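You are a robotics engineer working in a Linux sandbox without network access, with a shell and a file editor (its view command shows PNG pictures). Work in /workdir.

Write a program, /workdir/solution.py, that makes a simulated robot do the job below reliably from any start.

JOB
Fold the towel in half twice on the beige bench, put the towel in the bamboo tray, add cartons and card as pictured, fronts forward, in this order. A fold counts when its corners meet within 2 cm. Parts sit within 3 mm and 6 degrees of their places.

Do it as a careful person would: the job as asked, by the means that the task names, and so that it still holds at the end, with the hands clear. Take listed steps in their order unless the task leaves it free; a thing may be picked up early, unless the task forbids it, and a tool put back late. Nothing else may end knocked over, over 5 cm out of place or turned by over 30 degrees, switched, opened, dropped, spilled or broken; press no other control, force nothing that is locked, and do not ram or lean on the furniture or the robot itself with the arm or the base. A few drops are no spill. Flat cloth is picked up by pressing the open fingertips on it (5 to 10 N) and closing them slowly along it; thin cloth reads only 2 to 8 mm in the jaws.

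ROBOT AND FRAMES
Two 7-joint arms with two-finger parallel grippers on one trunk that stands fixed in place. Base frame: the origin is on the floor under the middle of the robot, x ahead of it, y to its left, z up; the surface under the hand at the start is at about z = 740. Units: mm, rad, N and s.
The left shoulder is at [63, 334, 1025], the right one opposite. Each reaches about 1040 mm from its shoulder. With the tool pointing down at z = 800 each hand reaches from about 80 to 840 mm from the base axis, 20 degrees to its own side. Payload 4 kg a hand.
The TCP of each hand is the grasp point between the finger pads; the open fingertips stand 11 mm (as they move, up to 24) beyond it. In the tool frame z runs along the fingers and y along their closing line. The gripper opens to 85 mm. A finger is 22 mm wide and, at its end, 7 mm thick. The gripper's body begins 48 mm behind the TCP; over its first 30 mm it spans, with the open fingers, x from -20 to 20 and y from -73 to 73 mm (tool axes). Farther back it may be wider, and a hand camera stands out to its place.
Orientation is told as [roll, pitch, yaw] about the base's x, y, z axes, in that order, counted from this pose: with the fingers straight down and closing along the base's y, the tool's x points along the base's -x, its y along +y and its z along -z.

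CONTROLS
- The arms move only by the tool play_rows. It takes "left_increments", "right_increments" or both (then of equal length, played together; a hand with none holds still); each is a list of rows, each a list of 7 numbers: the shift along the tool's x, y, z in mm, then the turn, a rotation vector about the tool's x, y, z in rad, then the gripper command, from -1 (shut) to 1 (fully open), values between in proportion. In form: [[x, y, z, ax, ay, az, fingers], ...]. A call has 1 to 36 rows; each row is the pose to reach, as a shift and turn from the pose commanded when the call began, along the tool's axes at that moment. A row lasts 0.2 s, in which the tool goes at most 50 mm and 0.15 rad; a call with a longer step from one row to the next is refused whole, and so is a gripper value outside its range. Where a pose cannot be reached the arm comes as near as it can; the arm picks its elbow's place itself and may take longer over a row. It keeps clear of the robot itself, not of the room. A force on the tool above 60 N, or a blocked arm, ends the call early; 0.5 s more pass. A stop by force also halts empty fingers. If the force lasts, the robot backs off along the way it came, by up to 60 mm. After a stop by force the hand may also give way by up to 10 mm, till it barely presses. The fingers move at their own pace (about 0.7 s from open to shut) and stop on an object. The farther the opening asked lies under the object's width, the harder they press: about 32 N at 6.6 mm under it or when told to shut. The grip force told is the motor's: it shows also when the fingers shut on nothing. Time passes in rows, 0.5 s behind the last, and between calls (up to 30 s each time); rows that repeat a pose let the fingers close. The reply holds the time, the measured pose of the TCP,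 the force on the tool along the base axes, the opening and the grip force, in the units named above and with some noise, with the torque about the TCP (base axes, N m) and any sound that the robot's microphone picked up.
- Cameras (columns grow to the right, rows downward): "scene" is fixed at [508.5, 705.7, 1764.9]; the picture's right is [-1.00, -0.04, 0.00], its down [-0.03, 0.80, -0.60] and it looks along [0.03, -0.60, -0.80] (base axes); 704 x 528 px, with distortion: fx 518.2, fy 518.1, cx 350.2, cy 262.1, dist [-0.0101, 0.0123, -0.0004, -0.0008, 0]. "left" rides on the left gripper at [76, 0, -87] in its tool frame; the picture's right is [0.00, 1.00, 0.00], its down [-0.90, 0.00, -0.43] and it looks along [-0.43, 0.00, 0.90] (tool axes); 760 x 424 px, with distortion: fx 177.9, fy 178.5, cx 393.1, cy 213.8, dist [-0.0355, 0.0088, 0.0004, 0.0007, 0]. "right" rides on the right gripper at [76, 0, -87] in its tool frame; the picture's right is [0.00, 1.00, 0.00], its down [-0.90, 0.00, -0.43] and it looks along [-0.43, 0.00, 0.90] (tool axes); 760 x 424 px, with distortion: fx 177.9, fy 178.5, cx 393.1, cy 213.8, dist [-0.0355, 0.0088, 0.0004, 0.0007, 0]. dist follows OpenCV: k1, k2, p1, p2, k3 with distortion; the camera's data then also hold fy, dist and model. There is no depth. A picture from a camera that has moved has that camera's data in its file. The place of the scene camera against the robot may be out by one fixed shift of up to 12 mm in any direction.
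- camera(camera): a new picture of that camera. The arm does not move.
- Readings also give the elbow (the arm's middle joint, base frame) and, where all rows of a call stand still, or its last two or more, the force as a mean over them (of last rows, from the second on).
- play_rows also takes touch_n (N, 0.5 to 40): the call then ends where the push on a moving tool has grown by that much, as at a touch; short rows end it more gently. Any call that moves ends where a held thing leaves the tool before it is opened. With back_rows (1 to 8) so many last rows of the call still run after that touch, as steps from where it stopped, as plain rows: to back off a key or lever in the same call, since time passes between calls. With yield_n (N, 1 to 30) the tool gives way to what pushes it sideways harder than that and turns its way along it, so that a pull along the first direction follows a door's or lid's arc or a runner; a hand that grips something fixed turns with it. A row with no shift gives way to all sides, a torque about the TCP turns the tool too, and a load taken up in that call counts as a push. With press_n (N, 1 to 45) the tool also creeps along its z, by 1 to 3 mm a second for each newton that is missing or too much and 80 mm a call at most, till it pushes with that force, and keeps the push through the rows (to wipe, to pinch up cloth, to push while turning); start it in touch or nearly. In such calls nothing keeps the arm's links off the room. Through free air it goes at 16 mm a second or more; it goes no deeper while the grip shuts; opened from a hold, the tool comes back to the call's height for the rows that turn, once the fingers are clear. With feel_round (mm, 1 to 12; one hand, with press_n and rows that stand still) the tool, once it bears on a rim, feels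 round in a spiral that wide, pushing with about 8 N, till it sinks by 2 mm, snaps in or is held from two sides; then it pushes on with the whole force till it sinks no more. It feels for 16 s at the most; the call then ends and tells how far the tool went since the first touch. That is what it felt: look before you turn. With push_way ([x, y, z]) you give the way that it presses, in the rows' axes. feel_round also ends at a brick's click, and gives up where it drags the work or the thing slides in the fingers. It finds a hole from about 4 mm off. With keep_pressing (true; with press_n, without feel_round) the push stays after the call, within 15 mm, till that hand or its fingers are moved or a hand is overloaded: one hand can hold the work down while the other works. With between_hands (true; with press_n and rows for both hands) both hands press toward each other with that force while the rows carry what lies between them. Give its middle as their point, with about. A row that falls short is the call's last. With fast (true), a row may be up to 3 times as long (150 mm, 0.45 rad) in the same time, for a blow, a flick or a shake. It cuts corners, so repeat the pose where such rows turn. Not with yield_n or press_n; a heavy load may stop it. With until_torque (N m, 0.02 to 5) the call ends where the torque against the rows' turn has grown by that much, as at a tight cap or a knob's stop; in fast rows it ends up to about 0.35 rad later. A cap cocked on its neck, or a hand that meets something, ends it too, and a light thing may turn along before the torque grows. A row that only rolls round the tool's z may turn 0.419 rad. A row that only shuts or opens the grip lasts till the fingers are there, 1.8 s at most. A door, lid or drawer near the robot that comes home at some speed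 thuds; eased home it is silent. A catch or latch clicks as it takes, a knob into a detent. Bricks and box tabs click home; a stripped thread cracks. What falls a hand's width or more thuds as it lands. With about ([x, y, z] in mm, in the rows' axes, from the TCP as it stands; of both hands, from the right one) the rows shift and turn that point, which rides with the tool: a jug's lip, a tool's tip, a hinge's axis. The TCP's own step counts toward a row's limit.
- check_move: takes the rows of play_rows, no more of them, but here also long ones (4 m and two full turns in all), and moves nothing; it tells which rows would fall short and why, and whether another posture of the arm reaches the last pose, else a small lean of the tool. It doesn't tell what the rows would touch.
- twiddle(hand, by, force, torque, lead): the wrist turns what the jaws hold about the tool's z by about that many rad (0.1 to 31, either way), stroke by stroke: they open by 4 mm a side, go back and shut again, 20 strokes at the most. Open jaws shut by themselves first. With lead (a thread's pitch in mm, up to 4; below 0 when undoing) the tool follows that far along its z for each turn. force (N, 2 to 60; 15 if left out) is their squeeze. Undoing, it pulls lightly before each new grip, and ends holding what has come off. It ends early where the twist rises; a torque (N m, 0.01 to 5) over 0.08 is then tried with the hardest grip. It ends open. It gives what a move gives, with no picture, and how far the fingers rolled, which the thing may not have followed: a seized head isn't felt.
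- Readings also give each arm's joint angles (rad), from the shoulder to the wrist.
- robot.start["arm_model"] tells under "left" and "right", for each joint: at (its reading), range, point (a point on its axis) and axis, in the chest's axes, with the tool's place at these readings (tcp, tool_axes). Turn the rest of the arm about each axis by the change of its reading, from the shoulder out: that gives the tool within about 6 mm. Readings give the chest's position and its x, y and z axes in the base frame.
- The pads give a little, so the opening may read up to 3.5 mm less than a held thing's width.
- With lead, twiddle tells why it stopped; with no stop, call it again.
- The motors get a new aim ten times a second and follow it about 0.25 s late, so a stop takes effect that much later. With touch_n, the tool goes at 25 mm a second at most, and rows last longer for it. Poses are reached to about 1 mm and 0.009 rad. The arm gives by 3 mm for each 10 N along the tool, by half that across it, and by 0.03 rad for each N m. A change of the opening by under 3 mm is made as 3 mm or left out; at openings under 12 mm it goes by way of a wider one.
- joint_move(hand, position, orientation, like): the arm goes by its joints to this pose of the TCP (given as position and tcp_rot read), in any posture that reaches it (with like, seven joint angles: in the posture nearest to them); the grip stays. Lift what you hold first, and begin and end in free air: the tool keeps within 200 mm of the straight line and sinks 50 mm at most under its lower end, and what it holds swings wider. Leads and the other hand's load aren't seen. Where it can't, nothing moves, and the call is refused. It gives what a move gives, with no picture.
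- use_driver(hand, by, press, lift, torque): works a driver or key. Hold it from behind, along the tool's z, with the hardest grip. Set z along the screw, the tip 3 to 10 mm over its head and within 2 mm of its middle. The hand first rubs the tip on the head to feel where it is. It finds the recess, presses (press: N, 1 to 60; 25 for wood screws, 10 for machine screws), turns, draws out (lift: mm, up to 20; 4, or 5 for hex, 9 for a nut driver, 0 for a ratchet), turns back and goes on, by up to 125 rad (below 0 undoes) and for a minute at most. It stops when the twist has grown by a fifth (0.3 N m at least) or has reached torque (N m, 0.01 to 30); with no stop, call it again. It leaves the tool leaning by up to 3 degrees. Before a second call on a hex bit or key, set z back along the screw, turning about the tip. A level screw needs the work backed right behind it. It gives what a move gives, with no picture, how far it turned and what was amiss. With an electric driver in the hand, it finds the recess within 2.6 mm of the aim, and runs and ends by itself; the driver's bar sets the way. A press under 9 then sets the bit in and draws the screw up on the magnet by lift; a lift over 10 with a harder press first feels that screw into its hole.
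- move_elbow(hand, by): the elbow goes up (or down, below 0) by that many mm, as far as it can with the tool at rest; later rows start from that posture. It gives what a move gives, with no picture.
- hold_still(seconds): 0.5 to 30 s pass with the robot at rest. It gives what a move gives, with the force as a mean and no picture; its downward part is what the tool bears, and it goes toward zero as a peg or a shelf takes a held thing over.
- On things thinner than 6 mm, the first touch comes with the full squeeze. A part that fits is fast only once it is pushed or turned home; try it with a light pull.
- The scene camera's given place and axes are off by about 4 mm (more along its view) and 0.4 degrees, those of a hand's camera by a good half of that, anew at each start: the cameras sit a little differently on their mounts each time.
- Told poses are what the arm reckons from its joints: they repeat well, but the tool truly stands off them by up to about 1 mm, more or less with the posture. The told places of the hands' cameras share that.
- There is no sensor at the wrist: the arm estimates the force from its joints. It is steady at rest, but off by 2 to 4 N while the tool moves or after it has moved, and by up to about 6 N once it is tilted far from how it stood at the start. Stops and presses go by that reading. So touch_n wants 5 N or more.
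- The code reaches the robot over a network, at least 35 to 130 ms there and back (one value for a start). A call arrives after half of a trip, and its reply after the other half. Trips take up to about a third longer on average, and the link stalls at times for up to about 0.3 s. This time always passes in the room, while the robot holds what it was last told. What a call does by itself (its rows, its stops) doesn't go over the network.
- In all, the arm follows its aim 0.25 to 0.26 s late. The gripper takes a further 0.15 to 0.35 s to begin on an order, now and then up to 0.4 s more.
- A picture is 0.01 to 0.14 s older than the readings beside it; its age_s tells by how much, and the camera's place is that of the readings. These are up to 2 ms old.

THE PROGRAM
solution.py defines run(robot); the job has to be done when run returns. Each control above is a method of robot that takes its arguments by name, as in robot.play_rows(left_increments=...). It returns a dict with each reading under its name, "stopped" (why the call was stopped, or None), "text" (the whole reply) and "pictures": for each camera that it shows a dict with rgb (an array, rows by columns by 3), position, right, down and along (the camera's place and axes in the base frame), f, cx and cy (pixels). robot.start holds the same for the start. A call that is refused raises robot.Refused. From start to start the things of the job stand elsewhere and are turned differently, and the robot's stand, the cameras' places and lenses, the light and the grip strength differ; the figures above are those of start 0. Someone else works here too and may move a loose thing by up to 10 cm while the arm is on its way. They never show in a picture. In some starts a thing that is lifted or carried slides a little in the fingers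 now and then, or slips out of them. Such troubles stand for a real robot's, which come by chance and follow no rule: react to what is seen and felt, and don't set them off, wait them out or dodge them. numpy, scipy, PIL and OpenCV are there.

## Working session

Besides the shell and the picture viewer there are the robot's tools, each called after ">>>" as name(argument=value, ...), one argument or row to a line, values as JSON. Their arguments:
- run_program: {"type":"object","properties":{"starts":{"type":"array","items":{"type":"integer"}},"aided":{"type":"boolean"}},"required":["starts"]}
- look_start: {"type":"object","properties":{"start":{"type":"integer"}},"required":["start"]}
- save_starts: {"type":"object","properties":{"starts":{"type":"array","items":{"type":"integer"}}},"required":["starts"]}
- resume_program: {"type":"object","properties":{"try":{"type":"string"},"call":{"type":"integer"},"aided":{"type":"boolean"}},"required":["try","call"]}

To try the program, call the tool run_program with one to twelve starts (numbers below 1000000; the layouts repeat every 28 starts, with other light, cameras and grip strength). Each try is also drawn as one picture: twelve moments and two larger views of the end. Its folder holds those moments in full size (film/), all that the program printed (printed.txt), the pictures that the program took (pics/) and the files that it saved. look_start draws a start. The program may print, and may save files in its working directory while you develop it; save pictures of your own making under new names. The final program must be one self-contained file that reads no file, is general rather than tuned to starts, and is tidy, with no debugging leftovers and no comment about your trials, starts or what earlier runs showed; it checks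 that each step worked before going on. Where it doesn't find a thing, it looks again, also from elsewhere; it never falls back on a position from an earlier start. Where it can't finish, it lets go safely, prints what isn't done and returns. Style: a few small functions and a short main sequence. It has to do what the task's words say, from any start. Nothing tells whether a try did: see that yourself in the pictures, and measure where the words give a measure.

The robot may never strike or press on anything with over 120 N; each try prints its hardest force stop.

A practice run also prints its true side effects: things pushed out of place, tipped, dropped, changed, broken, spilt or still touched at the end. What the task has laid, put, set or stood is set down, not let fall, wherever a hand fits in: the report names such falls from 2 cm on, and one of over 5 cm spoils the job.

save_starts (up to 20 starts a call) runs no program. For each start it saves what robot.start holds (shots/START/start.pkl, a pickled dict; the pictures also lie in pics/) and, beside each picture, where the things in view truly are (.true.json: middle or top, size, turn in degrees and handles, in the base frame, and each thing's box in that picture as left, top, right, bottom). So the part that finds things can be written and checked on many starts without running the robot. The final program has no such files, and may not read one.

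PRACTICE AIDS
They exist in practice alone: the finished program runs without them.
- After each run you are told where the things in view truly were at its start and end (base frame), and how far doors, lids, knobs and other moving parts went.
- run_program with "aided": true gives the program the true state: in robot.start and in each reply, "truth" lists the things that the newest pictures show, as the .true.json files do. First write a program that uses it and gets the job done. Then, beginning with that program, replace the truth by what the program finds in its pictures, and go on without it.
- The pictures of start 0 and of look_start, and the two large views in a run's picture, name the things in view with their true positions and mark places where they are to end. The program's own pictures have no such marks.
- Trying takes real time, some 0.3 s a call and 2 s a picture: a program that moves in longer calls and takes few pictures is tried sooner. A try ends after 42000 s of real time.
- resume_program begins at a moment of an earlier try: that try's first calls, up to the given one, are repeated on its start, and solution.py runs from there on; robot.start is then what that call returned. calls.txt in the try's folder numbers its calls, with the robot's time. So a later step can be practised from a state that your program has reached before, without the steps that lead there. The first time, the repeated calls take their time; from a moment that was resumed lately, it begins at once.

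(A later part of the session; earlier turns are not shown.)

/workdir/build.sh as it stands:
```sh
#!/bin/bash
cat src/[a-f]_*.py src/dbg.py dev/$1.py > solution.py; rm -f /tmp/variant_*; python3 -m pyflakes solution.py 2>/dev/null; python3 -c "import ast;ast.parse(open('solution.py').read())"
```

```bash
cd /workdir && cat src/c_*.py src/d_*.py
```

```text
# ---------------------------------------------------------------- finding the tray, the cartons and the card
# The tray's origin is under the middle of the towel's compartment, x toward the pockets. An item's
# origin is the middle of its foot, x along its width, and its front faces -y.

TRAY = [('bamboo', block((-104.4, 170), (-105.2, 105.6), (0, 29)), True),
        ('bamboo', np.array([[-108, -49.7, 24.6], [-127.4, -49.7, 24.6], [-127.4, 49.7, 24.6], [-108, 49.7, 24.6]]), False),
        ('dark', block((113, 160.8), (-74, -25.9), (29.8,)), True),
        ('dark', block((115, 158.8), (7.2, 76.6), (29.8,)), True),
        ('dark', block((-120.2, -115.3), (-36.4, 36.4), (24.6,)), True)]
TRAY_FLOOR = 5.0


class Item:
    """`sunk`: how deep it sits in its seat, `hold`: how far under its top it is gripped,
    `rest`: the height of its foot and how much of it is hidden where it is found."""

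    def __init__(self, name, colour, size, seat, sunk, hold, rest=(0, 0)):
        self.name, self.colour, self.size = name, colour, np.array(size, float)
        self.sunk, self.hold, self.rest = sunk, hold, rest
        self.seat = place_of([*seat, TRAY_FLOOR], -90)

    def corners(self, hidden=0):
        width, depth, height = self.size
        return block((-width / 2, width / 2), (-depth / 2, depth / 2), (hidden, height))

    def shape(self, hidden=0):
        return [(self.colour, self.corners(hidden), True)]

    def sideways(self):
        item = copy.copy(self)
        item.size = self.size[[1, 0, 2]]
        return item

    def upright(self):
        return [place_of(Z * (BENCH + self.rest[0]), yaw) for yaw in range(0, 180, 10)]

    def fallen(self):
        """Ways to lean or lie, on the bench or on the tray: tipped about y, with x upward."""
        turns = [turned(Z * yaw) @ turned(-Y * tilt) for tilt in (0, 25, 50, 72, 90) for yaw in range(0, 360, 15)]
        return [place_of(Z * (BENCH + raised - min(self.corners() @ axes[2])), axes=axes) for axes in turns for raised in (0, 26)]


WASH = Item('blue carton', 'blue', (44, 44, 135), (137, -50), sunk=25, hold=27)
CREAM = Item('pink carton', 'pink', (66, 40, 90), (137, 42), sunk=25, hold=26)
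CARD = Item('price card', 'yellow', (70, 3, 62), (-117.7, 0), sunk=20, hold=10, rest=(5, 17))
ITEMS = [WASH, CREAM, CARD]


def tray_guesses(view):
    """The likeliest places of the tray: a rim of wood with none around it."""
    xs, ys, across = np.arange(150, 950, 4.0), np.arange(-650, 350, 4.0), np.arange(-220, 221, 4.0)
    wood = np.nan_to_num(view.flat(view.colour('bamboo'), grid(place_of(Z * (BENCH + 25)), xs, ys)))
    tries = []
    for yaw in range(-32, 33, 4):
        x, y, _ = grid(place_of([0, 0, 0], -yaw), across, across).transpose(2, 0, 1)
        beyond = np.maximum(np.abs(x - 32) - 138, np.abs(y) - 106)
        rim, around = (beyond < 0) & ((beyond > -20) | (x > 100)), (beyond > 4) & (beyond < 24)
        score = cv2.filter2D(wood, -1, (rim / rim.sum() - around / around.sum()).astype(np.float32), borderType=cv2.BORDER_CONSTANT)
        row, column = np.unravel_index(np.argmax(score), score.shape)
        tries.append((score[row, column], place_of([xs[row], ys[column], BENCH], yaw)))
    return [place for _, place in sorted(tries, key=lambda each: -each[0])[:4]]


def tray_in(view, guess=None):
    """The tray's place in the view, or None."""
    def fitted(place):
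        return fit([view], TRAY, place, (10, 10, 0.5, 0, 0, 4), (9, 6, 4, 2.5, 2))

    fits = [] if guess is None else [fitted(guess)]
    if not fits or fits[0][1] < 0.7:
        fits += [fitted(fitted(place)[0]) for place in tray_guesses(view)]
    place, share = max(fits, key=lambda each: each[1])
    return place if share > 0.5 else None


def centroid(outline):
    moments = cv2.moments(outline)
    return np.array([moments['m10'], moments['m01']]) / max(moments['m00'], 1e-9)


def sightings(view, item, postures):
    """Where the view shows the item's colour in its outline, as (overlap, place), best first."""
    def matched(blob, place):
        middle = carried(place, corners).mean(axis=0)
        aim = view.point(centroid(blob), middle[2])
        for _ in range(3):
            place = place_of(aim - middle) @ place
            outline = cv2.convexHull(view.pixels(carried(place, corners)).astype(np.float32))
            middle = view.point(centroid(outline), middle[2])
        common = cv2.intersectConvexConvex(outline, blob)[0]
        return common / (cv2.contourArea(outline) + cv2.contourArea(blob) - common), place

    corners = item.corners(item.rest[1])
    mask = cv2.morphologyEx(np.nan_to_num(view.colour(item.colour)), cv2.MORPH_CLOSE, np.ones((3, 3)))
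    contours = cv2.findContours(mask.astype(np.uint8), cv2.RETR_EXTERNAL, cv2.CHAIN_APPROX_SIMPLE)[0]
    found = []
    for blob in [cv2.convexHull(contour).astype(np.float32) for contour in contours if cv2.contourArea(contour) > 25]:
        x, y, _ = view.point(centroid(blob), BENCH + 40)
        if 200 < x < 1000 and abs(y) < 700:
            found.append(max((matched(blob, place) for place in postures), key=lambda each: each[0]))
    return sorted(found, key=lambda each: -each[0])


def likely_places(view, item, tray, fallen=False):
    """The good sightings near the tray: of fallen cartons before the picture board, of standing items outside the rim."""
    def possible(place):
        x, y, _ = carried(np.linalg.inv(tray) @ place, Z * item.size[2] / 2)
        return abs(y) < 350 and (x < 350 if fallen else abs(x - 32) > 138 or abs(y) > 106)

    return [place for overlap, place in sightings(view, item, item.fallen() if fallen else item.upright())
            if overlap > 0.33 and possible(place)]


def standing(views, item, place):
    return fit(views, item.shape(item.rest[1]), place, (8, 8, 0.3, 0, 0, 8))


def levelled(item, place):
    """A fallen carton and its place, turned about its length so that its x points upward and its y is level."""
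    turn = max((0, 90, 180, 270), key=lambda turn: place[2, :3] @ heading(turn) - 0.05 * bool(turn % 180))
    across = at(place[:3, :3] @ heading(turn + 90), 0)
    axes = Rotation.align_vectors([across / np.linalg.norm(across), place[:3, 2]], [Y, Z], [1e3, 1])[0].as_matrix()
    half = Z * item.size[2] / 2
    return item.sideways() if turn % 180 else item, place_of(carried(place, half) - axes @ half, axes=axes)


# Print on the cartons' tops, as (weight, half width, nearest y, farthest y): the pink carton's dark
# date line, and the blue carton's white name and the dark thumb notch at its front edge.
TOP_PRINT = {CREAM: [(-2, 17, -9, -4), (1, 17, -13, -11), (1, 17, -2, 0)],
             WASH: [(2, 11, -1.5, 1.5), (-1, 11, 4, 7), (-1, 11, -7, -4),
                    (-2.5, 2.5, -16.7, -15.7), (1.25, 2.5, -14, -13), (1.25, 2.5, -19.7, -18.7),
                    (2.5, 14, -16.7, -15.7), (-1.25, 14, -14, -13), (-1.25, 14, -19.7, -18.7)]}


def front_scores(view, item, place, turns):
    """For each turn of the place, how much the view speaks for the item's front facing its -y."""
    scores = []
    for turn in turns:
        frame = place @ place_of(Z * item.size[2], turn)
        if item is CARD:
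            facing = frame[:3, 1] @ (view.eye - frame[:3, 3]) / np.linalg.norm(view.eye - frame[:3, 3])
            face = grid(frame @ place_of(-Z * 24, axes=turned(X * 90)), np.arange(-25, 26), np.arange(-16, 17))
            red, green, _ = cv2.split(view.flat(view.rgb, face) + 10)
            printed = np.std(np.log(red / green))
            scores.append(-np.sign(facing) * np.clip(printed - 0.06, -0.06, 0.06) * (abs(facing) > 0.4))
        else:
            bright = np.log(view.rgb.max(axis=2) + 5)
            scores.append(max(sum(weight * np.mean(view.flat(bright, grid(frame, np.linspace(-half, half, 15), np.linspace(near, far, 4) + slack)))
                                  for weight, half, near, far in TOP_PRINT[item]) for slack in (-0.8, 0, 0.8)))
    return np.nan_to_num(scores)


def top_score(view, item, place):
    """How much a lying carton's upper face speaks for this end being its top: heading there, bar code at the foot."""
    (width, depth, height), blue = item.size, item.colour == 'blue'
    face = grid(place @ place_of([width / 2, 0, height], axes=turned(Y * 90)), np.arange(height), np.arange(4 - depth / 2, depth / 2 - 3))
    bright = np.nan_to_num(np.log(view.flat(view.rgb, face)[..., :2].sum(axis=2) + 5))
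    ink = cv2.morphologyEx(bright, cv2.MORPH_TOPHAT if blue else cv2.MORPH_BLACKHAT, np.ones((17, 1))).mean(axis=1)
    coloured = view.flat(view.colour(item.colour), face)[-int(0.27 * height):-int(0.18 * height), 4:-4].mean()
    return (ink[10:19].mean() - 2 * ink[21:25].mean() if blue else ink[6:13].mean()) + (coloured < 0.4)


# ---------------------------------------------------------------- finding the towel
# The towel's origin is its middle on the bench, x the way that runs most nearly ahead.

Cloth = namedtuple('Cloth', 'place size whole view')
FLAT = [('teal', block((-158.5, 158.5), (-157, 157), (0, 5)), True)]
FAR_LEFT_EDGES = [('teal', np.array([[-100, 0, 10], [-8, 0, 10], [0, -8, 10], [0, -90, 10]]), False)]
TOWEL_LOOKOUTS = [(520, 200), (450, 420), (650, 300), (650, 50), (450, 0), (520, 200)]
# By the number of folds: the height of its outline, from how high it is looked at, and the outline's size.
LAYERED = [(5, 260, (320, 320)), (8, 170, (165, 327)), (15, 150, (166, 166))]


def largest(mask):
    """The mask's largest patch, filled in."""
    contours = cv2.findContours(mask.astype(np.uint8), cv2.RETR_EXTERNAL, cv2.CHAIN_APPROX_NONE)[0]
    return cv2.drawContours(np.zeros(mask.shape, np.uint8), sorted(contours, key=cv2.contourArea)[-1:], -1, 1, cv2.FILLED)


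def grown(mask, pixels):
    return cv2.dilate(mask, cv2.getStructuringElement(cv2.MORPH_ELLIPSE, (2 * pixels + 1,) * 2))


def towel_in(view, height):
    """The tightest rectangle round the towel in the view, or None."""
    points = grid(place_of(Z * (BENCH + height)), np.arange(150, 1100, 1.5), np.arange(-550, 750, 1.5))
    rgb = view.flat(view.without().rgb, points)
    near = largest(grown((view.flat(view.colour('teal'), points) > 0.5).astype(np.uint8), 9))
    red, _, blue = cv2.split(rgb / np.nanmedian(rgb[grown(near, 6) > near], axis=0))
    mask = cv2.morphologyEx(near * (blue - red > 0.19), cv2.MORPH_OPEN, np.ones((3, 3)))
    mask = largest(cv2.morphologyEx(mask, cv2.MORPH_CLOSE, np.ones((13, 13))))
    if mask.sum() < 2000:
        return None
    middle, _, angle = cv2.minAreaRect(points[mask > 0][:, :2].astype(np.float32))
    place = place_of(at(middle, BENCH), nearest_turn(angle, 0, 90))
    size = np.ptp(carried(np.linalg.inv(place), points[mask > 0]), axis=0)[:2] + 1
    return Cloth(place, size, not np.isnan(red[grown(mask, 3) > 0]).any(), view)


def find_towel(arms, point, folds):
    """The towel, seen whole from right above by the left hand, with the outline that so many good folds give it."""
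    height, above, size = LAYERED[folds]
    for elsewhere in TOWEL_LOOKOUTS:
        pose = touching('left', place_of(at(point, BENCH)), (0, 0.55 * above, above), 90, (-22, 0), 85)
        arms.travel('left', within_reach('left', pose, 715))
        cloth = towel_in(arms.view('left'), height)
        if cloth is not None and cloth.whole and np.abs(cloth.size - size).max() < (20 if folds else 50):
            return cloth
        point, above = elsewhere if cloth is None else cloth.place[:2, 3], min(above + 30, 300)
    raise Trouble('the towel was not found lying %s' % ('flat', 'in half', 'in quarters')[folds])


def far_left_corner(view, guess):
    corner, share = fit([view.without()], FAR_LEFT_EDGES, guess, (15, 15, 0.1, 0, 0, 3), (24, 12, 6, 4, 3))
    return corner if share > 0.5 else guess


def lies_in(view, tray):
    """Whether the view shows the towel in its compartment and none of it on the rim."""
    across = np.arange(-110.0, 111)
    teal = view.flat(view.colour('teal'), grid(tray @ place_of(Z * 27), across, across)) > 0.5
    rim = np.maximum(np.abs(across[:, None]), np.abs(across)) > 102
    return teal[~rim].mean() > 0.4 and teal[rim].mean() < 0.02


# ---------------------------------------------------------------- folding the towel and laying it in the tray

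PARKED = {'left': pose_of([400, 540, 1020], 90, 85), 'right': pose_of([340, -540, 1020], -90, 85)}


def touching(hand, place, point, yaw, lean, opening, edge=0.0):
    """The pose with the fingertips, or their `edge` along tool x, at a point of the place; all in that place's axes."""
    axes = turned(Y * lean[1]) @ turned(X * lean[0]) @ turned(Z * yaw) @ FINGERS_DOWN
    return tool_pose(hand, place @ place_of(point - axes @ [edge, 0, 23.5 - opening ** 2 / 580], axes=axes), opening)


def pressing(arms, hands, force, rows=[(0, None)] * 5):
    """Presses the fingertips down while the hands go through rows of (shift, opening)."""
    down = np.mean([-axes_of(arms.pose(hand))[2] for hand in hands], axis=0)
    arms.both({hand: [changed(arms.pose(hand), shift, opening=opening) for shift, opening in rows] for hand in hands},
              press_n=force, push_way=down.tolist(), step=10)


def press_on(arms, poses, force):
    arms.both({hand: [pose] for hand, pose in poses.items()})
    for _ in range(3):
        pressing(arms, poses, force)
        if all(arms.reading[hand + '_ft_force'][2] > 0.7 * force for hand in poses):
            return


def sweep(start, end, still):
    """Rows from one opening to another, in which the finger that `still` points to stays where it is."""
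    openings = np.linspace(start, end, int(abs(end - start) / (4.5 if np.any(still) else 8)) + 1)
    return [(still * (start - before) / 2, opening) for before, opening in zip(openings, [*openings[1:], end])]


def spread(arms, hands, opening, still=0 * Y):
    """Lets pinched cloth go, smoothing it with the opening fingertips, and lifts the hands off."""
    pressing(arms, hands, 4)
    pressing(arms, hands, 4, sweep(17, opening, still))
    arms.both({hand: [changed(arms.pose(hand), z=CLEAR)] for hand in hands}, step=30)


def pinch(arms, poses, force, thickness, still=0 * Y):
    """Presses the open fingertips on the cloth and closes them along it; tells whether they lift at least that thickness."""
    press_on(arms, poses, force)
    wide = max(pose[6] for pose in poses.values())
    rows = sweep(wide, 14, still)[:-1]
    pressing(arms, poses, force, rows + [(still * (wide - 14) / 2, 0), (still * (wide - thickness - 3) / 2, 0)])
    for _ in range(3):
        if max(map(arms.width, poses)) > 26:
            pressing(arms, poses, force / 2)
    held = {hand: arms.pose(hand) for hand in poses}
    lost = arms.play({hand: [changed(pose, by=Z * 22)] for hand, pose in held.items()}, step=11)
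    if not lost and min(map(arms.width, poses)) >= thickness:
        return True
    arms.both({hand: [changed(pose, by=Z * 4)] for hand, pose in held.items()}, step=11)
    spread(arms, poses, wide + 8, still)
    return False


def slide_towel(arms, towel, goal):
    """Draws the flat towel to the goal under the left hand's fingertips."""
    way = at(goal, BENCH) - towel[:3, 3]
    yaw = nearest_turn(np.degrees(np.arctan2(way[1], way[0])), 30, 180)
    start = pose_of(towel[:3, 3] + way * 120 / np.linalg.norm(way) + Z * 27, yaw, 60)
    arms.travel('left', changed(start, by=Z * 60))
    press_on(arms, {'left': start}, 6)
    pressing(arms, ['left'], 6, [(way, None)])
    arms.move('left', changed(arms.pose('left'), z=CLEAR))


def on_middle_line(place, *steps):
    """Both hands' paths near their own side edges of the towel, leaning outward."""
    def pose(hand, ahead, height, opening, forward=0.0, twist=0.0):
        spot = place @ place_of([ahead, 132 * SIDE[hand], height], twist)
        return touching(hand, spot, np.zeros(3), 90 * SIDE[hand], (-22 * SIDE[hand], -forward), opening, -11)

    return {hand: [pose(hand, *step) for step in steps] for hand in SIDE}


def stretch_to_lift(towel):
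    return max(stretch(hand, path) for hand, path in on_middle_line(towel, (0, 9, 32), (0, 184, 0)).items())


def strip_place(tray):
    """Where the towel is to lie after its first fold: beside the tray, in reach of both hands."""
    x = np.clip(tray[0, 3] - 60, 415, 560)
    return place_of([x, max(tray[1, 3] + 170, 16, 554 - np.sqrt(705 ** 2 - (x - 33) ** 2)) + 157, BENCH])


def fold_once(arms, cloth, tray):
    """Lifts the towel by its middle line with both hands and lays it down doubled; tells whether it did.

    The twisted pinch leaves the upper layer 8 mm to the left, which the second fold takes back."""
    towel = fit([cloth.view.without()], FLAT, cloth.place, (10, 10, 0.1, 0, 0, 3))[0]
    if stretch_to_lift(towel) > 720:
        goals = [place_of(tray[:3, 3] + [x, y, 0], yaw_of(towel)) for x in (40, 20, 0) for y in (350, 330, 310)]
        slide_towel(arms, towel, min(goals, key=lambda goal: max(stretch_to_lift(goal), 706))[:3, 3])
        return False
    arms.both(on_middle_line(towel, (0, 150, 85)))
    seen, share = fit([arms.view(hand).without() for hand in SIDE], FLAT, towel, (10, 10, 0.1, 0, 0, 3))
    if share < 0.45 or np.linalg.norm(seen[:3, 3] - towel[:3, 3]) > 12:
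        return False
    if not pinch(arms, {hand: on_middle_line(seen, (1 + 2 * SIDE[hand], 9, 32, 0, -22))[hand][0] for hand in SIDE}, 7, 1):
        return False
    strip = strip_place(tray)
    lift, swing = on_middle_line(seen, (0, 184, 0)), on_middle_line(strip, (260, 174, 0, 28))
    arms.both({hand: lift[hand] + swing[hand] for hand in SIDE}, step=35)
    arms.both(on_middle_line(strip, (210, 151, 0, 28), (160, 141, 0, 28), (125, 127, 0, 22), (90, 105, 0, 17), (-40, 16, 0, 10)), step=17)
    arms.both(on_middle_line(strip, (-40, 17, 30, 10), (-44, 38, 30)), step=14)
    arms.both({hand: [changed(arms.pose(hand), z=CLEAR)] for hand in SIDE})
    return True


def fold_again(arms, cloth, _):
    """With the left hand, turns the strip's right end over onto its left end; tells whether it did."""
    def on_strip(along, height, lean, opening=0):
        return touching('left', corner, np.array([-83, along, height]), 180, (lean, 0), opening)

    def arc(turns):
        return [on_strip(first + (end - first) * (1 - np.cos(turn)) / 2, 8 + 20 * turn / np.pi + 124 * np.sin(turn),
                         8 - 33 * min(1, turn / 2.2)) for turn in turns * np.pi / 30]

    start, first, end = 9 - cloth.size[1], 26 - cloth.size[1], -42
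    corner = place_of(far_left_corner(cloth.view, cloth.place @ place_of(at(cloth.size / 2, 0)))[:3, 3], yaw_of(cloth.place))
    arms.travel('left', on_strip(start, 110, 8, 40))
    if not pinch(arms, {'left': on_strip(start, 15, 8, 40)}, 18, 2, corner[:3, 1]):
        return False
    arms.move('left', *arc(np.arange(3, 16)), step=15)
    corner = far_left_corner(arms.view('left'), corner)
    arms.move('left', *arc(np.arange(16, 31)), step=15)
    arms.move('left', *[on_strip(end + along, height, -25, 30) for along, height in ((8, 36), (8, 36), (55, 53), (55, 148))], step=15)
    return True


def fold_towel(arms, tray):
    """Folds the towel twice on the bench; returns it as last seen."""
    point, folds = tray[:2, 3] + [70, 370], 0
    for _ in range(9):
        cloth = find_towel(arms, point, folds)
        if folds == 2:
            return cloth
        point = cloth.place[:2, 3]
        if (fold_once, fold_again)[folds](arms, cloth, tray):
            point, folds = point + [0, 65] if folds else strip_place(tray)[:2, 3] + [38, 0], folds + 1
        arms.travel('right', PARKED['right'])
    raise Trouble('the towel was not pinched up')


def trail_in(arms, cloth, tray):
    """With the right hand, takes the folded towel near its last crease and trails it into the tray."""
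    def near_crease(place, along, height, opening=0):
        return touching('right', place, np.array([0, along + 47 - cloth.size[1] / 2, height]), -180, (0, -lean), opening)

    for lean in range(0, 30, 3):
        if stretch('right', [near_crease(cloth.place, 0, height) for height in (20, 100)]) < 722:
            break
    arms.move('left', pose_of([cloth.place[0, 3] - 35, max(cloth.place[1, 3] + 160, 420), 960], 90, 85, (-40, 0)))
    arms.travel('right', near_crease(cloth.place, 0, 100, 62))
    if pinch(arms, {'right': near_crease(cloth.place, 0, 28, 62)}, 18, 13, cloth.place[:3, 1]):
        arms.move('right', near_crease(cloth.place, 23, 45), near_crease(tray, 205, 72), step=15)
        seen = tray_in(arms.view('right').without(), tray)
        tray = tray if seen is None else seen
        arms.move('right', *[near_crease(tray, *step) for step in ((125, 72), (85, 30), (16, 21))], step=15)
        spread(arms, ['right'], 70, tray[:3, 1])


def stow_towel(arms, cloth, tray):
    """Puts the folded towel in the tray; returns the tray's place."""
    for _ in range(4):
        trail_in(arms, cloth, tray)
        tray, view = find_tray(arms, tray)
        if lies_in(view, tray):
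            arms.move('left', PARKED['left'])
            return tray
        arms.travel('right', PARKED['right'])
        cloth = find_towel(arms, cloth.place[:2, 3], 2)
    raise Trouble('the towel does not lie in the tray')
```

```bash
cd /workdir && cat src/e_*.py src/f_*.py src/dbg.py dev/full.py dev/drop.py
```

```text
# ---------------------------------------------------------------- the cartons and the card

SLIDE = 42.0    # kept free under a carried item, in case it slides down in the fingers
NUDGES = [(0, 0), (0, 2), (0, -2), (1, 0), (-1, 0), (-5, 0), (0, 0), (0, 3.5), (0, -3.5), (1, 2), (-1, -2), (1, -2), (-1, 2)]
LOOKOUTS = [(480, -330, 1040), (500, -30, 1020), (600, -400, 980), (400, -420, 980), (600, -220, 980)]


def lookout(arms, point, yaw=-90.0, back=0.0):
    """The right hand's view with the tool at the point, or that far behind it as seen from the camera."""
    pose = tool_pose('right', place_of(point + back * heading(yaw), axes=axes_of(pose_of(point, yaw, 85))), 85)
    arms.travel('right', within_reach('right', pose, 715))
    return arms.view('right')


def find_tray(arms, guess=None):
    """The tray's place, and the view from right above it."""
    lookouts = [np.array(spot, float) for spot in LOOKOUTS]
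    for _ in range(8):
        view = lookout(arms, lookouts[0] if guess is None else carried(guess, [20, -60, 230]))
        tray = tray_in(view.without(), guess)
        if tray is not None and guess is not None and np.linalg.norm(tray[:3, 3] - guess[:3, 3]) < 40:
            return tray, view
        lookouts, guess = lookouts[1:] + lookouts[:1], tray
    raise Trouble('the tray was not found')


def examine(arms, item, place):
    """Looks closely at a standing item; returns it and its place, turned so that its front is its -y, or None."""
    turns = (0, 90, 180, 270) if item is WASH else (0, 180)
    facing = nearest_turn(yaw_of(place) + 90, -90, 180) if item is CARD else -90
    scores = np.zeros(len(turns))
    for yaw in (facing, facing - 180, facing):
        view = lookout(arms, at(place[:3, 3], 940 if item is WASH else CLEAR), yaw, -75 if item is CARD else 50)
        overlap, seen = next(iter(sightings(view, item, item.upright())), (0, None))
        if overlap < 0.5:
            return None
        seen, share = standing([view], item, seen)
        note('standing', item.colour, round(overlap, 2), round(share, 2))
        if share < 0.55:
            return None
        seen = place_of(seen[:3, 3], nearest_turn(yaw_of(seen), yaw_of(place), turns[1]))
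        scores = scores * (np.linalg.norm(seen[:3, 3] - place[:3, 3]) < 8) + front_scores(view, item, seen, turns)
        place = seen
        if np.diff(np.sort(scores))[-1] > 0.07:
            return item, place @ place_of([0, 0, 0], turns[np.argmax(scores)])
    return None


def survey(arms, item, place):
    """Looks at a fallen carton from two sides; returns it, as it has to be gripped, and its place, or None."""
    views = [lookout(arms, at(carried(place, Z * item.size[2] / 2), 940), yaw, -20) for yaw in (-160, -20)]
    fits = [(*fit(views, way.shape(), guess, (10, 10, 10, 8, 8, 8), (12, 8, 5, 3, 2)), way) for way in (item, item.sideways())
            for view in views for _, guess in sightings(view, way, way.fallen())[:1]]
    place, share, way = max(fits, key=lambda each: each[1], default=(None, 0, None))
    note('survey', [round(each[1], 2) for each in fits])
    if share < 0.55 or (tilt_of(place) < 5 and place[2, 3] < BENCH + 5):
        return None
    ends = [place, place @ place_of(Z * way.size[2], axes=turned(X * 180))]
    note('ends', [[round(float(top_score(view, *levelled(way, end))), 2) for view in views] for end in ends])
    return max((levelled(way, end) for end in ends),
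               key=lambda end: sum(top_score(view, *end) for view in views) + 9 * (tilt_of(end[1]) < 55))


def find_item(arms, item, tray, view, handled):
    """The item, as it has to be gripped, and its place, from what the view and, if need be, further views suggest."""
    for spot in LOOKOUTS + LOOKOUTS[:1]:
        for fallen in [False] if item is CARD else [handled, not handled]:
            for guess in likely_places(view, item, tray, fallen)[:2]:
                found = (survey if fallen else examine)(arms, item, guess)
                if found is not None:
                    return found
        view = lookout(arms, np.array(spot, float))
    raise Trouble('the %s was not found' % item.name)


def neighbours(view, item, tray):
    """The corners of the other items."""
    seated = [carried(tray @ other.seat, other.corners()) for other in ITEMS[:ITEMS.index(item)]]
    return seated + [carried(place, other.corners()) for other in ITEMS[ITEMS.index(item) + 1:]
                     for place in likely_places(view, other, tray)[:1]]


def holding(place, grasp, opening, rise=0.0):
    """The right hand's pose with an item at the place, raised by so much; `grasp` is the item's place in the tool."""
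    return changed(tool_pose('right', place @ np.linalg.inv(grasp), opening), by=Z * rise)


def choose_grasp(item, places):
    """From above by front and back, leaning only as much as the arm's reach asks."""
    def grasp(lean):
        point = [(item.size[0] / 2 - 14) * np.sin(np.radians(tilt)), 0, item.size[2] - max(item.hold - abs(lean - best), 10)]
        return np.linalg.inv(place_of(point, axes=turned(Y * lean) @ FINGERS_DOWN))

    def cost(lean):
        return max(stretch('right', [holding(place, grasp(lean), 0, 45) for place in places]), 720) + abs(lean - best) / 20

    tilt = tilt_of(places[0])
    best = min(0.85 * tilt, 78)
    return grasp(min(np.arange(best - 15, min(best + 16, 90)), key=cost))


def pick(arms, item, place, grasp):
    """Grips the item gently; returns its place in the tool."""
    depth, stands = item.size[1], tilt_of(place) == 0
    opening = min(depth + (20 if stands else 28), 85)
    arms.travel('right', holding(place, grasp, 85, item.hold + 30))
    if stands:
        seen, share = fit([arms.view('right')], item.shape(item.rest[1]), place, (0.5 if item is CARD else 3, 3, 0.3, 0, 0, 2))
        if share < 0.45 or np.linalg.norm(seen[:3, 3] - place[:3, 3]) > 5:
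            raise Trouble('the %s is no longer where it was' % item.name)
        place = seen
    arms.move('right', holding(place, grasp, opening, item.hold + 30))
    if arms.feel('right', holding(place, grasp, opening)) and stands:
        raise Trouble('the fingers met something at the %s' % item.name)
    arms.grip('right', max(depth - 4, 0))
    if not is_held(arms, item):
        raise Trouble('the %s is not between the fingers' % item.name)
    held = np.linalg.inv(tool_place(arms.pose('right'))) @ place
    return place_of([held[0, 3], 0, held[2, 3]], axes=grasp[:3, :3])


def is_held(arms, item):
    depth = item.size[1]
    return arms.opening['right'] < depth and abs(arms.width('right') - depth) < min(depth / 2, 2.5)


def held_place(arms, grasp):
    return tool_place(arms.pose('right')) @ grasp


def seen_in_hand(arms, view, item, grasp):
    """The item's place in the tool, as it may have slid; the camera sees the card edge on, and cannot tell."""
    if not is_held(arms, item):
        raise Trouble('the %s has slipped out' % item.name)
    if item is CARD:
        return grasp
    seen, share = max((fit([view], item.shape(), place_of(-Z * slide) @ held_place(arms, grasp), (4, 0.7, 4, 0.2, 1.5, 0.3))
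                       for slide in range(-8, 25, 4)), key=lambda each: each[1])
    note('in hand', round(share, 2), np.round((seen - held_place(arms, grasp))[:3, 3], 1))
    if share < 0.4:
        raise Trouble('the %s is not seen in the fingers' % item.name)
    return np.linalg.inv(tool_place(arms.pose('right'))) @ seen


def way_round(start, goal, obstacles):
    """The corner of the shortest way with one corner that keeps off the (point, radius) obstacles, or None."""
    def free(a, b):
        line = np.linspace(a, b, 30)
        return all(np.linalg.norm(line - point, axis=1).min() >= min(radius, np.linalg.norm(start - point) - 1)
                   for point, radius in obstacles)

    corners = [np.array([x, y]) for x in np.arange(max(start[0], goal[0]), min(start[0], goal[0]) - 250, -20)
               for y in np.linspace(start[1], goal[1], 9)]
    corners.sort(key=lambda corner: np.linalg.norm(corner - start) + np.linalg.norm(corner - goal))
    return next((corner for corner in corners if free(start, corner) and free(corner, goal)), None)


def lift(arms, item, grasp, goal, others):
    """Lifts the held item over the tray's rim, or over the other items where no way leads round them.

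    Returns the poses that take it on to above the goal."""
    def radius(corners, point):
        return np.linalg.norm((corners - point)[:, :2], axis=1).max()

    now, own = arms.pose('right'), carried(held_place(arms, grasp), item.corners())
    for level in sorted([BENCH + 30] + [other[:, 2].max() for other in others]):
        corner = way_round(now[:2], holding(goal, grasp, 0)[:2],
                           [(other.mean(axis=0)[:2], radius(other, other.mean(axis=0)) + radius(own, now[:3]) + 12)
                            for other in others if other[:, 2].max() > level])
        if corner is not None:
            break
    lifted = changed(now, by=Z * (level + SLIDE - own[:, 2].min()))
    over = holding(goal, grasp, now[6], level + SLIDE - carried(goal, item.corners())[:, 2].min())
    arms.move('right', lifted, step=15)
    return np.array([*corner, *(lifted + over)[2:] / 2]), over


def carry(arms, item, grasp, goal, others):
    """Lifts the held item, makes sure that it has stayed in place in the fingers, and takes it to above the goal."""
    way = lift(arms, item, grasp, goal, others)
    if np.linalg.norm((seen_in_hand(arms, arms.view('right'), item, grasp) - grasp)[:3, 3]) > 12:
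        raise Trouble('the %s has slid in the fingers' % item.name)
    arms.move('right', *way, step=25)


def aim(arms, item, grasp, tray, seat):
    """Holds the item just over a seat of the tray, by what the camera sees of both; returns grasp and tray as seen."""
    for look in range(4):
        view = arms.view('right')
        held = seen_in_hand(arms, view, item, grasp)
        tray = tray_in(view.without(carried(held_place(arms, held), item.corners())), tray)
        if tray is None:
            raise Trouble('the tray is no longer where it was')
        if look and np.linalg.norm((held_place(arms, held) - tray @ seat)[:2, 3]) < 0.6:
            break
        arms.move('right', holding(tray @ seat, held, arms.opening['right'], 45), step=15)
    return held, tray


def insert(arms, item, grasp, tray):
    """Lowers the held item till it stands on the floor of its seat; returns the tray's place.

    It is in once its foot has sunk well under the rim, or under the highest point at which it was stopped."""
    rim = BENCH + TRAY_FLOOR + item.sunk
    for nudge in NUDGES:
        seat = place_of([*nudge, 0]) @ item.seat
        held, tray = aim(arms, item, grasp, tray, seat)
        above = arms.pose('right')
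        arms.feel('right', holding(tray @ seat, held, above[6], -8))
        foot = held_place(arms, seen_in_hand(arms, arms.view('right'), item, grasp))[2, 3]
        if foot < rim - 6:
            return tray
        rim = max(rim, foot)
        arms.move('right', above, step=15)
    raise Trouble('the %s does not go into its seat' % item.name)


def stand_up(arms, item, grasp, place, spot, others):
    """Takes a fallen carton to a free spot, tips it upright and sets it down."""
    def tipped(tilt):
        return spot @ place_of([item.size[2] * 0.7 * np.sin(np.radians(tilt)), 0, 0], axes=turned(-Y * tilt))

    carry(arms, item, grasp, tipped(tilt_of(place)), others)
    opening = arms.opening['right']
    arms.move('right', *[holding(tipped(tilt), grasp, opening, 30 + tilt / 2) for tilt in np.linspace(tilt_of(place), 0, 7)], step=20)
    held = seen_in_hand(arms, arms.view('right'), item, grasp)
    arms.feel('right', holding(spot, held, opening, -8))


def put_back(arms, item, grasp, place, others):
    if np.linalg.norm((held_place(arms, grasp) - place)[:2, 3]) > 10:
        arms.move('right', *lift(arms, item, grasp, place, others), step=25)
    arms.feel('right', holding(place, grasp, arms.opening['right'], -4))


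def let_go(arms, item):
    arms.grip('right', min(item.size[1] + 20, 85))
    arms.move('right', changed(arms.pose('right'), by=Z * (item.hold + 35)), step=20)


def is_seated(view, item, tray):
    seat, middle = tray @ item.seat, Z * item.size[2] / 2
    seen, share = fit([view], item.shape(item.sunk), seat, (4, 1.5, 2, 3, 0, 4))
    return share > 0.5 and np.linalg.norm(carried(seen, middle) - carried(seat, middle)) < 5


def add_item(arms, item, tray):
    """Stands one item in its seat; returns the tray's place."""
    why, handled = 'the %s does not stay in its seat' % item.name, False
    for _ in range(10):
        tray, view = find_tray(arms, tray)
        if handled and is_seated(view, item, tray):
            return tray
        before, others = dict(arms.reading), neighbours(view, item, tray)
        found, place = find_item(arms, item, tray, view, handled)
        fallen, handled = tilt_of(place) > 0, True
        grasp = choose_grasp(found, [place] if fallen else [place, tray @ item.seat])
        try:
            grasp = pick(arms, found, place, grasp)
            if fallen:
                stand_up(arms, found, grasp, place, place_of([540, tray[1, 3] + 210, BENCH], 200), others)
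            else:
                carry(arms, item, grasp, tray @ item.seat, others)
                tray = insert(arms, item, grasp, tray)
        except Trouble as trouble:
            why = trouble
            if is_held(arms, found):
                put_back(arms, found, grasp, place, others)
        let_go(arms, found)
        if fallen:
            arms.rewind('right', before)
    raise Trouble(why)


# ---------------------------------------------------------------- the job

def clear_hands(arms):
    """Opens the fingers where they are, then lifts the hands and parks them."""
    for hand in SIDE:
        arms.play({hand: [changed(arms.pose(hand), opening=max(arms.opening[hand], min(arms.width(hand) + 25, 85)))]})
        arms.play({hand: [changed(arms.pose(hand), z=max(arms.pose(hand)[2], 960)), PARKED[hand]]})


def run(robot):
    arms = Arms(robot)
    to_do = ['fold the towel twice', 'put the towel in the tray'] + ['add the ' + item.name for item in ITEMS]
    try:
        arms.move('left', PARKED['left'])
        tray = find_tray(arms)[0]
        cloth = fold_towel(arms, tray)
        to_do.pop(0)
        tray = stow_towel(arms, cloth, tray)
        to_do.pop(0)
        for item in ITEMS:
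            tray = add_item(arms, item, tray)
            to_do.pop(0)
    except Trouble as trouble:
        print('Not done: %s (%s).' % ('; '.join(to_do), trouble))
    clear_hands(arms)


# ---- development overlay
import traceback, os, pickle, time, builtins
np.set_printoptions(precision=1, suppress=True, linewidth=220)
_log = open('log.txt', 'w'); _shots = []
def log(*a): builtins.print(*a, file=_log, flush=True)
def variant(n):
    for k in range(n):
        try:
            os.close(os.open('/tmp/variant_%d' % k, os.O_CREAT | os.O_EXCL)); return k
        except FileExistsError: pass
    return 0
def thing(T, name, key='centre'):
    T = T['truth'] if isinstance(T, dict) and 'truth' in T else T
    T = T.get('things', []) if isinstance(T, dict) else (T or [])
    return next((t for t in T if t['name'] == name and key in t), None)
_play, _TAG, TRUTH = Arms.play, [''], {}
def note_truth(r):
    T = r.get('truth'); T = T.get('things', []) if isinstance(T, dict) else (T or [])
    for t in T: TRUTH[t['name'] + ('' if 'centre' in t else ' top')] = t
def _dplay(self, paths, step=45.0, **o):
    r = _play(self, paths, step, **o); L = self.reading; note_truth(L)
    extra = [l[:200] for l in L['text'].split('\n') if not l.startswith(('left_', 'right_', 'chest', 'clock')) and 'joints allow' not in l]
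    log('  [%.0f]' % L['clock'], ' | '.join('%s %s e=%s F=%s w=%s ff=%s q7=%.1f q3=%.1f' % (h[0], np.round(self.pose(h)[:6]).astype(int).tolist(), np.round((self.pose(h) - paths[h][-1])[:6], 1).tolist(), L[h + '_ft_force'], L[h + '_gripper_width'], L[h + '_finger_force'], L[h + '_joint angles'][6], L[h + '_joint angles'][2]) for h in paths).replace(', ', ','), list(o), r or '', 'NOTE %s' % extra if extra else '')
    return r
def _dpicture(self, camera, tag=None):
    import sys
    r = self.robot.camera(camera=camera); note_truth(r); pic = r['pictures'][camera]
    tag = tag or sys._getframe(1).f_code.co_name + ':' + sys._getframe(2).f_code.co_name
    log('  pic', len(_shots), camera, tag)
    _shots.append(dict(tag=tag, cam=camera, pic=pic, truth=r.get('truth'), pose={h: self.pose(h) for h in SIDE}, width={h: self.width(h) for h in SIDE}))
    return pic
Arms.play, Arms.picture = _dplay, _dpicture
def save():
    out = []
    for s in _shots:
        s = dict(s); s['pic'] = dict(s['pic']); s['pic']['rgb'] = cv2.imencode('.png', s['pic']['rgb'])[1]; out.append(s)
    pickle.dump(out, open('shots.pkl', 'wb'))
def note(*a): log('#', *a)
def traced(*names):
    def fmt(v):
        if isinstance(v, np.ndarray) and v.shape == (4, 4): return '<%.1f,%.1f,%.1f|%.1f>' % (*v[:3, 3], yaw_of(v))
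        if isinstance(v, Item): return v.colour
        if isinstance(v, Cloth): return fmt(v.place) + str(np.round(v.size).tolist()).replace(', ', ',')
        if isinstance(v, (tuple, list)): return '(' + ','.join(fmt(k) for k in v[:6]) + ')'
        if isinstance(v, np.ndarray) and v.shape == (8, 3): return str(np.round(v.mean(axis=0)).tolist())
        if isinstance(v, (View, Arms)): return ''
        if isinstance(v, (float, np.floating)): return '%.2f' % v
        if isinstance(v, np.ndarray): return str(np.round(v, 2).tolist()).replace(', ', ',')[:200]
        return str(v)[:200]
    for n in names:
        def wrap(f, n=n):
            def g(*a, **k):
                try: r = f(*a, **k)
                except Trouble as t: log('!', n, str(t)[:150]); raise
                log('>', n, *[fmt(x) for x in a if isinstance(x, (Item, str))], '=', fmt(r)); return r
            return g
        if n in globals(): globals()[n] = wrap(globals()[n])
P = dict(m=2, dx=2, back=50, lean=0)
def corners_now(tag, ref=None):
    T = TRUTH.get('towel')
    if not T or 'own_corners' not in T: log('GAP', tag, 'unknown'); return None
    O = np.array(T['own_corners'], float)
    if tag == 'fold1':
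        log('GAP1 top-bottom right', (O[2] - O[1]).astype(int).tolist(), 'left', (O[3] - O[0]).astype(int).tolist(), 'at', O[0].astype(int).tolist(), 'top', T['top_z'])
    else:
        log('GAP', tag, '%.0f' % max(np.linalg.norm(p[:2] - q[:2]) for p in O for q in O), 'rel', (O - [*O[0, :2], 740]).astype(int).tolist(), 'top', T['top_z'])
    return O

NAMES = {'blue': 'large wash carton', 'pink': 'small cream carton', 'yellow': 'price card'}
def true_rel(item):
    t, T = TRUTH.get(NAMES[item.colour]), TRUTH.get('bamboo tray')
    if not t or not T: return 'unknown'
    tray = place_of(np.array(T['centre'], float), T['yaw'] + 90) @ place_of([-21, 0, -15])
    return '%s yaw %s tilt %s' % (np.round(carried(np.linalg.inv(tray), t['centre']) - item.seat[:3, 3] - Z * item.size[2] / 2).astype(int).tolist(), t['yaw'], t.get('tilt'))
def after(name, f):
    g = globals()[name]
    def h(*a, **k):
        r = g(*a, **k); f(r, *a, **k); return r
    globals()[name] = h
def standard():
    traced('survey', 'neighbours', 'stand_up', 'put_back', 'pinch', 'find_towel', 'far_left_corner', 'lies_in', 'slide_towel', 'find_tray', 'examine', 'pick', 'aim', 'insert', 'is_seated', 'way_round', 'carry', 'add_item', 'fold_towel', 'stow_towel', 'find_item')
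    after('find_towel', lambda r, a, p, folds: folds and corners_now('fold%d' % folds))
    after('lies_in', lambda r, *a: corners_now('tray'))
    after('aim', lambda r, a, item, *k: log('AIM', item.colour, true_rel(item)))
    after('is_seated', lambda r, v, item, t: log('SEAT', item.colour, r, true_rel(item)))
    after('survey', lambda r, a, item, p: log('SURV', item.colour, r and (r[0].size.tolist(), np.round(carried(r[1], Z * item.size[2] / 2)).tolist(), round(tilt_of(r[1]))), 'true', *[TRUTH.get(NAMES[item.colour], {}).get(k) for k in ('centre', 'tilt')]))
    after('examine', lambda r, a, item, p: log('  true', TRUTH.get(NAMES[item.colour], {}).get('centre'), TRUTH.get(NAMES[item.colour], {}).get('yaw')))
def guarded(f, robot):
    log('variant', variant(12))
    try: f(robot)
    except Exception: log('! CRASH', traceback.format_exc()); print('CRASH')
    finally: save()
standard()
_run = run
def run(robot): guarded(_run, robot)
standard()
def topple(a, item, tray, rng):
    tray, view = find_tray(a, tray)
    place = find_item(a, item, tray, view, False)[1]; others = neighbours(view, item, tray)
    grasp = pick(a, item, place, choose_grasp(item, [place, tray @ item.seat]))
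    way = lift(a, item, grasp, tray @ item.seat, others)
    path = np.vstack([np.linspace(a.pose('right'), way[0], 6), np.linspace(way[0], way[1], 6)])
    k = rng.integers(0, 11); ang = rng.uniform(0, 2 * np.pi); p = path[k].copy()
    inward = SHOULDER['right'][:2] - p[:2]
    lean = np.array([np.cos(ang), np.sin(ang)]) * 24
    q = p.copy(); q[4:6] += lean
    if stretch('right', [q]) > 725: q[4:6] -= 2 * lean
    a.move('right', *path[:k + 1], step=25); a.play({'right': [q]}, step=25)
    a.play({'right': [changed(a.pose('right'), opening=85)]}); a.play({'right': [changed(a.pose('right'), z=960)]})
    find_tray(a, tray); log('DROP', item.colour, k, true_rel(item))
def job(robot):
    a = Arms(robot); rng = np.random.default_rng(int(robot.start['left_position'][0] * 10))
    try:
        a.move('left', PARKED['left'])
        tray = find_tray(a)[0]
        tray = stow_towel(a, fold_towel(a, tray), tray)
        for item in ITEMS[:2]:
            try: topple(a, item, tray, rng)
            except Trouble: let_go(a, item)
            tray = add_item(a, item, tray)
        tray = add_item(a, CARD, tray)
    except Trouble as t: print('NOT DONE', t)
def run(robot): guarded(job, robot)
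```

```bash
cd /workdir && ./build.sh drop && cat t_edge.py && cat dev/k2.py && cat r.sh g.sh k.sh
```

```text
from dv import *
import glob,pickle,os
def cases():
    if os.path.exists('v/edge.pkl'): return pickle.load(open('v/edge.pkl','rb'))
    C=[]
    for n in (28,29,31,32,33,40,41,42,43,44):
      for d in sorted(glob.glob('runs/%03d_*'%n)):
        s=d.split('start')[1]; S=load(n,s); views(S); L=open(d+'/log.txt').read().split('\n')
        for i,l in enumerate(L):
            if l.startswith('> find_towel') and 'GAP fold2' in L[i+1]:
                x=S[int(L[i-1].split()[1])]; c=towel_in(x['v'],15); O=carried(np.linalg.inv(c.place),np.array(th(x['truth'],'towel')['own_corners'],float))
                im=x['v'].flat(x['v'].rgb,grid(c.place@place_of([*(c.size/2),18]),np.arange(8,-120,-1.0),np.arange(12,-50,-1.0)))
                C.append((n,s,O-[*(c.size/2),0],im,carried(np.linalg.inv(c.place),x['v'].eye)))
    pickle.dump(C,open('v/edge.pkl','wb')); return C
if __name__=='__main__':
    C=cases(); print(len(C),np.mean([c[4] for c in C],0)); C.sort(key=lambda c:c[2][1,1]-c[2][:,1].max()); ims=[]
    for n,s,O,im,_ in C[:16]+C[16:80:4]+C[80::6][:16]:
        g=np.nan_to_num(im[...,::-1]); g=(g*170/np.median(g[20:,40:,1])).clip(0,255).astype('u1').copy()
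        cv2.putText(g,'%d'%(O[:,1].max()-O[1,1]),(36,122),0,.4,(0,0,255),1); ims.append(g)
    ims+=[ims[0]*0]*(-len(ims)%16)
    cv2.imwrite('v/a.png',cv2.resize(np.vstack([np.hstack(ims[k:k+16]) for k in range(0,len(ims),16)]),None,fx=1.4,fy=1.4,interpolation=cv2.INTER_CUBIC))
def worm(a, cloth, F, W, inset, pull, lift, asym, x=0):
    pl = cloth.place; d = pl[:3, 1]
    def on(along, h, op): return touching('left', pl, np.array([x, cloth.size[1] / 2 - inset + along, h]), 180, (0, 0), op)
    a.travel('left', on(0, 100, W))
    press_on(a, {'left': on(0, 30, W)}, F)
    s = d * asym; rows = sweep(W, 14, s)[:-1]
    pressing(a, ['left'], F, rows + [(s * (W - 14) / 2, 0), (s * (W - 5) / 2, 0)])
    p = a.pose('left')
    a.play({'left': [changed(p, by=Z * lift), changed(p, by=Z * lift + d * pull), changed(p, by=Z * 2 + d * pull)]}, step=6)
    w = a.width('left')
    spread(a, ['left'], W + 8, -d)
    return w
def extra(a, cloth, tray, V):
    for k in range(2):
        par = [(8, 24, 40, 15, 8, 1, 10), (8, 24, 40, 15, 8, 0, 10)][(V + k) % 2]
        O = np.array(TRUTH['towel']['own_corners'], float)
        w = worm(a, cloth, *par)
        cloth = find_towel(a, cloth.place[:2, 3], 2); Q = np.array(TRUTH['towel']['own_corners'], float)
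        log('WORM', (V + k) % 2, 'w', w, 'slid', int((Q - O)[0, 1]), 'dy', (Q - O - (Q - O)[0])[1:, 1].astype(int).tolist(), 'dx', (Q - O - (Q - O)[0])[1:, 0].astype(int).tolist(), 'z', int(Q[1, 2] - 740))
    stow_towel(a, cloth, tray)
def run(robot): trun(robot, [dict(end=-44), dict(end=-44), dict(end=-44, tw=-28), dict(end=-44, tw=-28)], extra)
#!/bin/bash
./logs.sh '^(DROP|SURV|!|# (survey|ends|standing|in hand)|> (stand_up|put_back|add_item)|SEAT)' $1 | sed -E 's/np.float64//g; s/[()]//g; s/\.0\b//g; s/, /,/g; s/^# //; s/standing [a-z]* /st/; s/in hand /h/; s/ +/ /g; s/== runs\/[0-9]*_start([0-9]*).*/@\1/; s/SEAT (.)[a-z]* False.*tilt/S\1/; s/ = (None|<.*)//' | cut -c1-110 | uniq | tr '\n' ';' | tr '@' '\n' | cut -c1-${2:-1100}; echo
#!/bin/bash
./logs.sh 'GAP|^!|Error|# par|# foot|AIM|SEAT|left the tool|> (pinch|lies_in) = False' $1 | sed -E "s/^  \[([0-9]*)\].*left the tool.*/SLIP@@\1/; s/top-bottom //; s/ at \[[^]]*\]//; s/, /,/g; s/rel \[\[0,0,[0-9]*\],//; s/\]\] top [0-9.]*/]/; s/ top [0-9.]*//; s/# foot ([0-9]*).*/f\1/; s/GAP ?//; s/\.0\b//g; s/ yaw -90//; s/ tilt 0//; s/AIM (.)[a-z]* /\1/; s/SEAT [a-z]* True /OK/; s/(right|left) \[/[/g; s/@@/_/; s/== runs\/[0-9]*_start([0-9]*).*/@\1/" | cut -c1-140 | tr '\n' ' ' | tr '@' '\n'; echo
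#!/bin/bash
./logs.sh 'GAP|PEEK|WORM|^!|pinch = False' $1 | sed -E "s/top-bottom //; s/ at \[[^]]*\]//; s/, /,/g; s/rel \[\[0,0,[0-9]*\],//; s/\]\] top [0-9.]*/]/; s/ top [0-9.]*//; s/GAP ?//; s/\.0\b//g; s/(right|left) \[/[/g; s/PEEK (lift|mid) tcp \[[^]]*\]/\1/; s/PEEK //; s/== runs\/[0-9]*_start([0-9]*).*/@\1/" | cut -c1-140 | tr '\n' ' ' | tr '@' '\n'; echo
```

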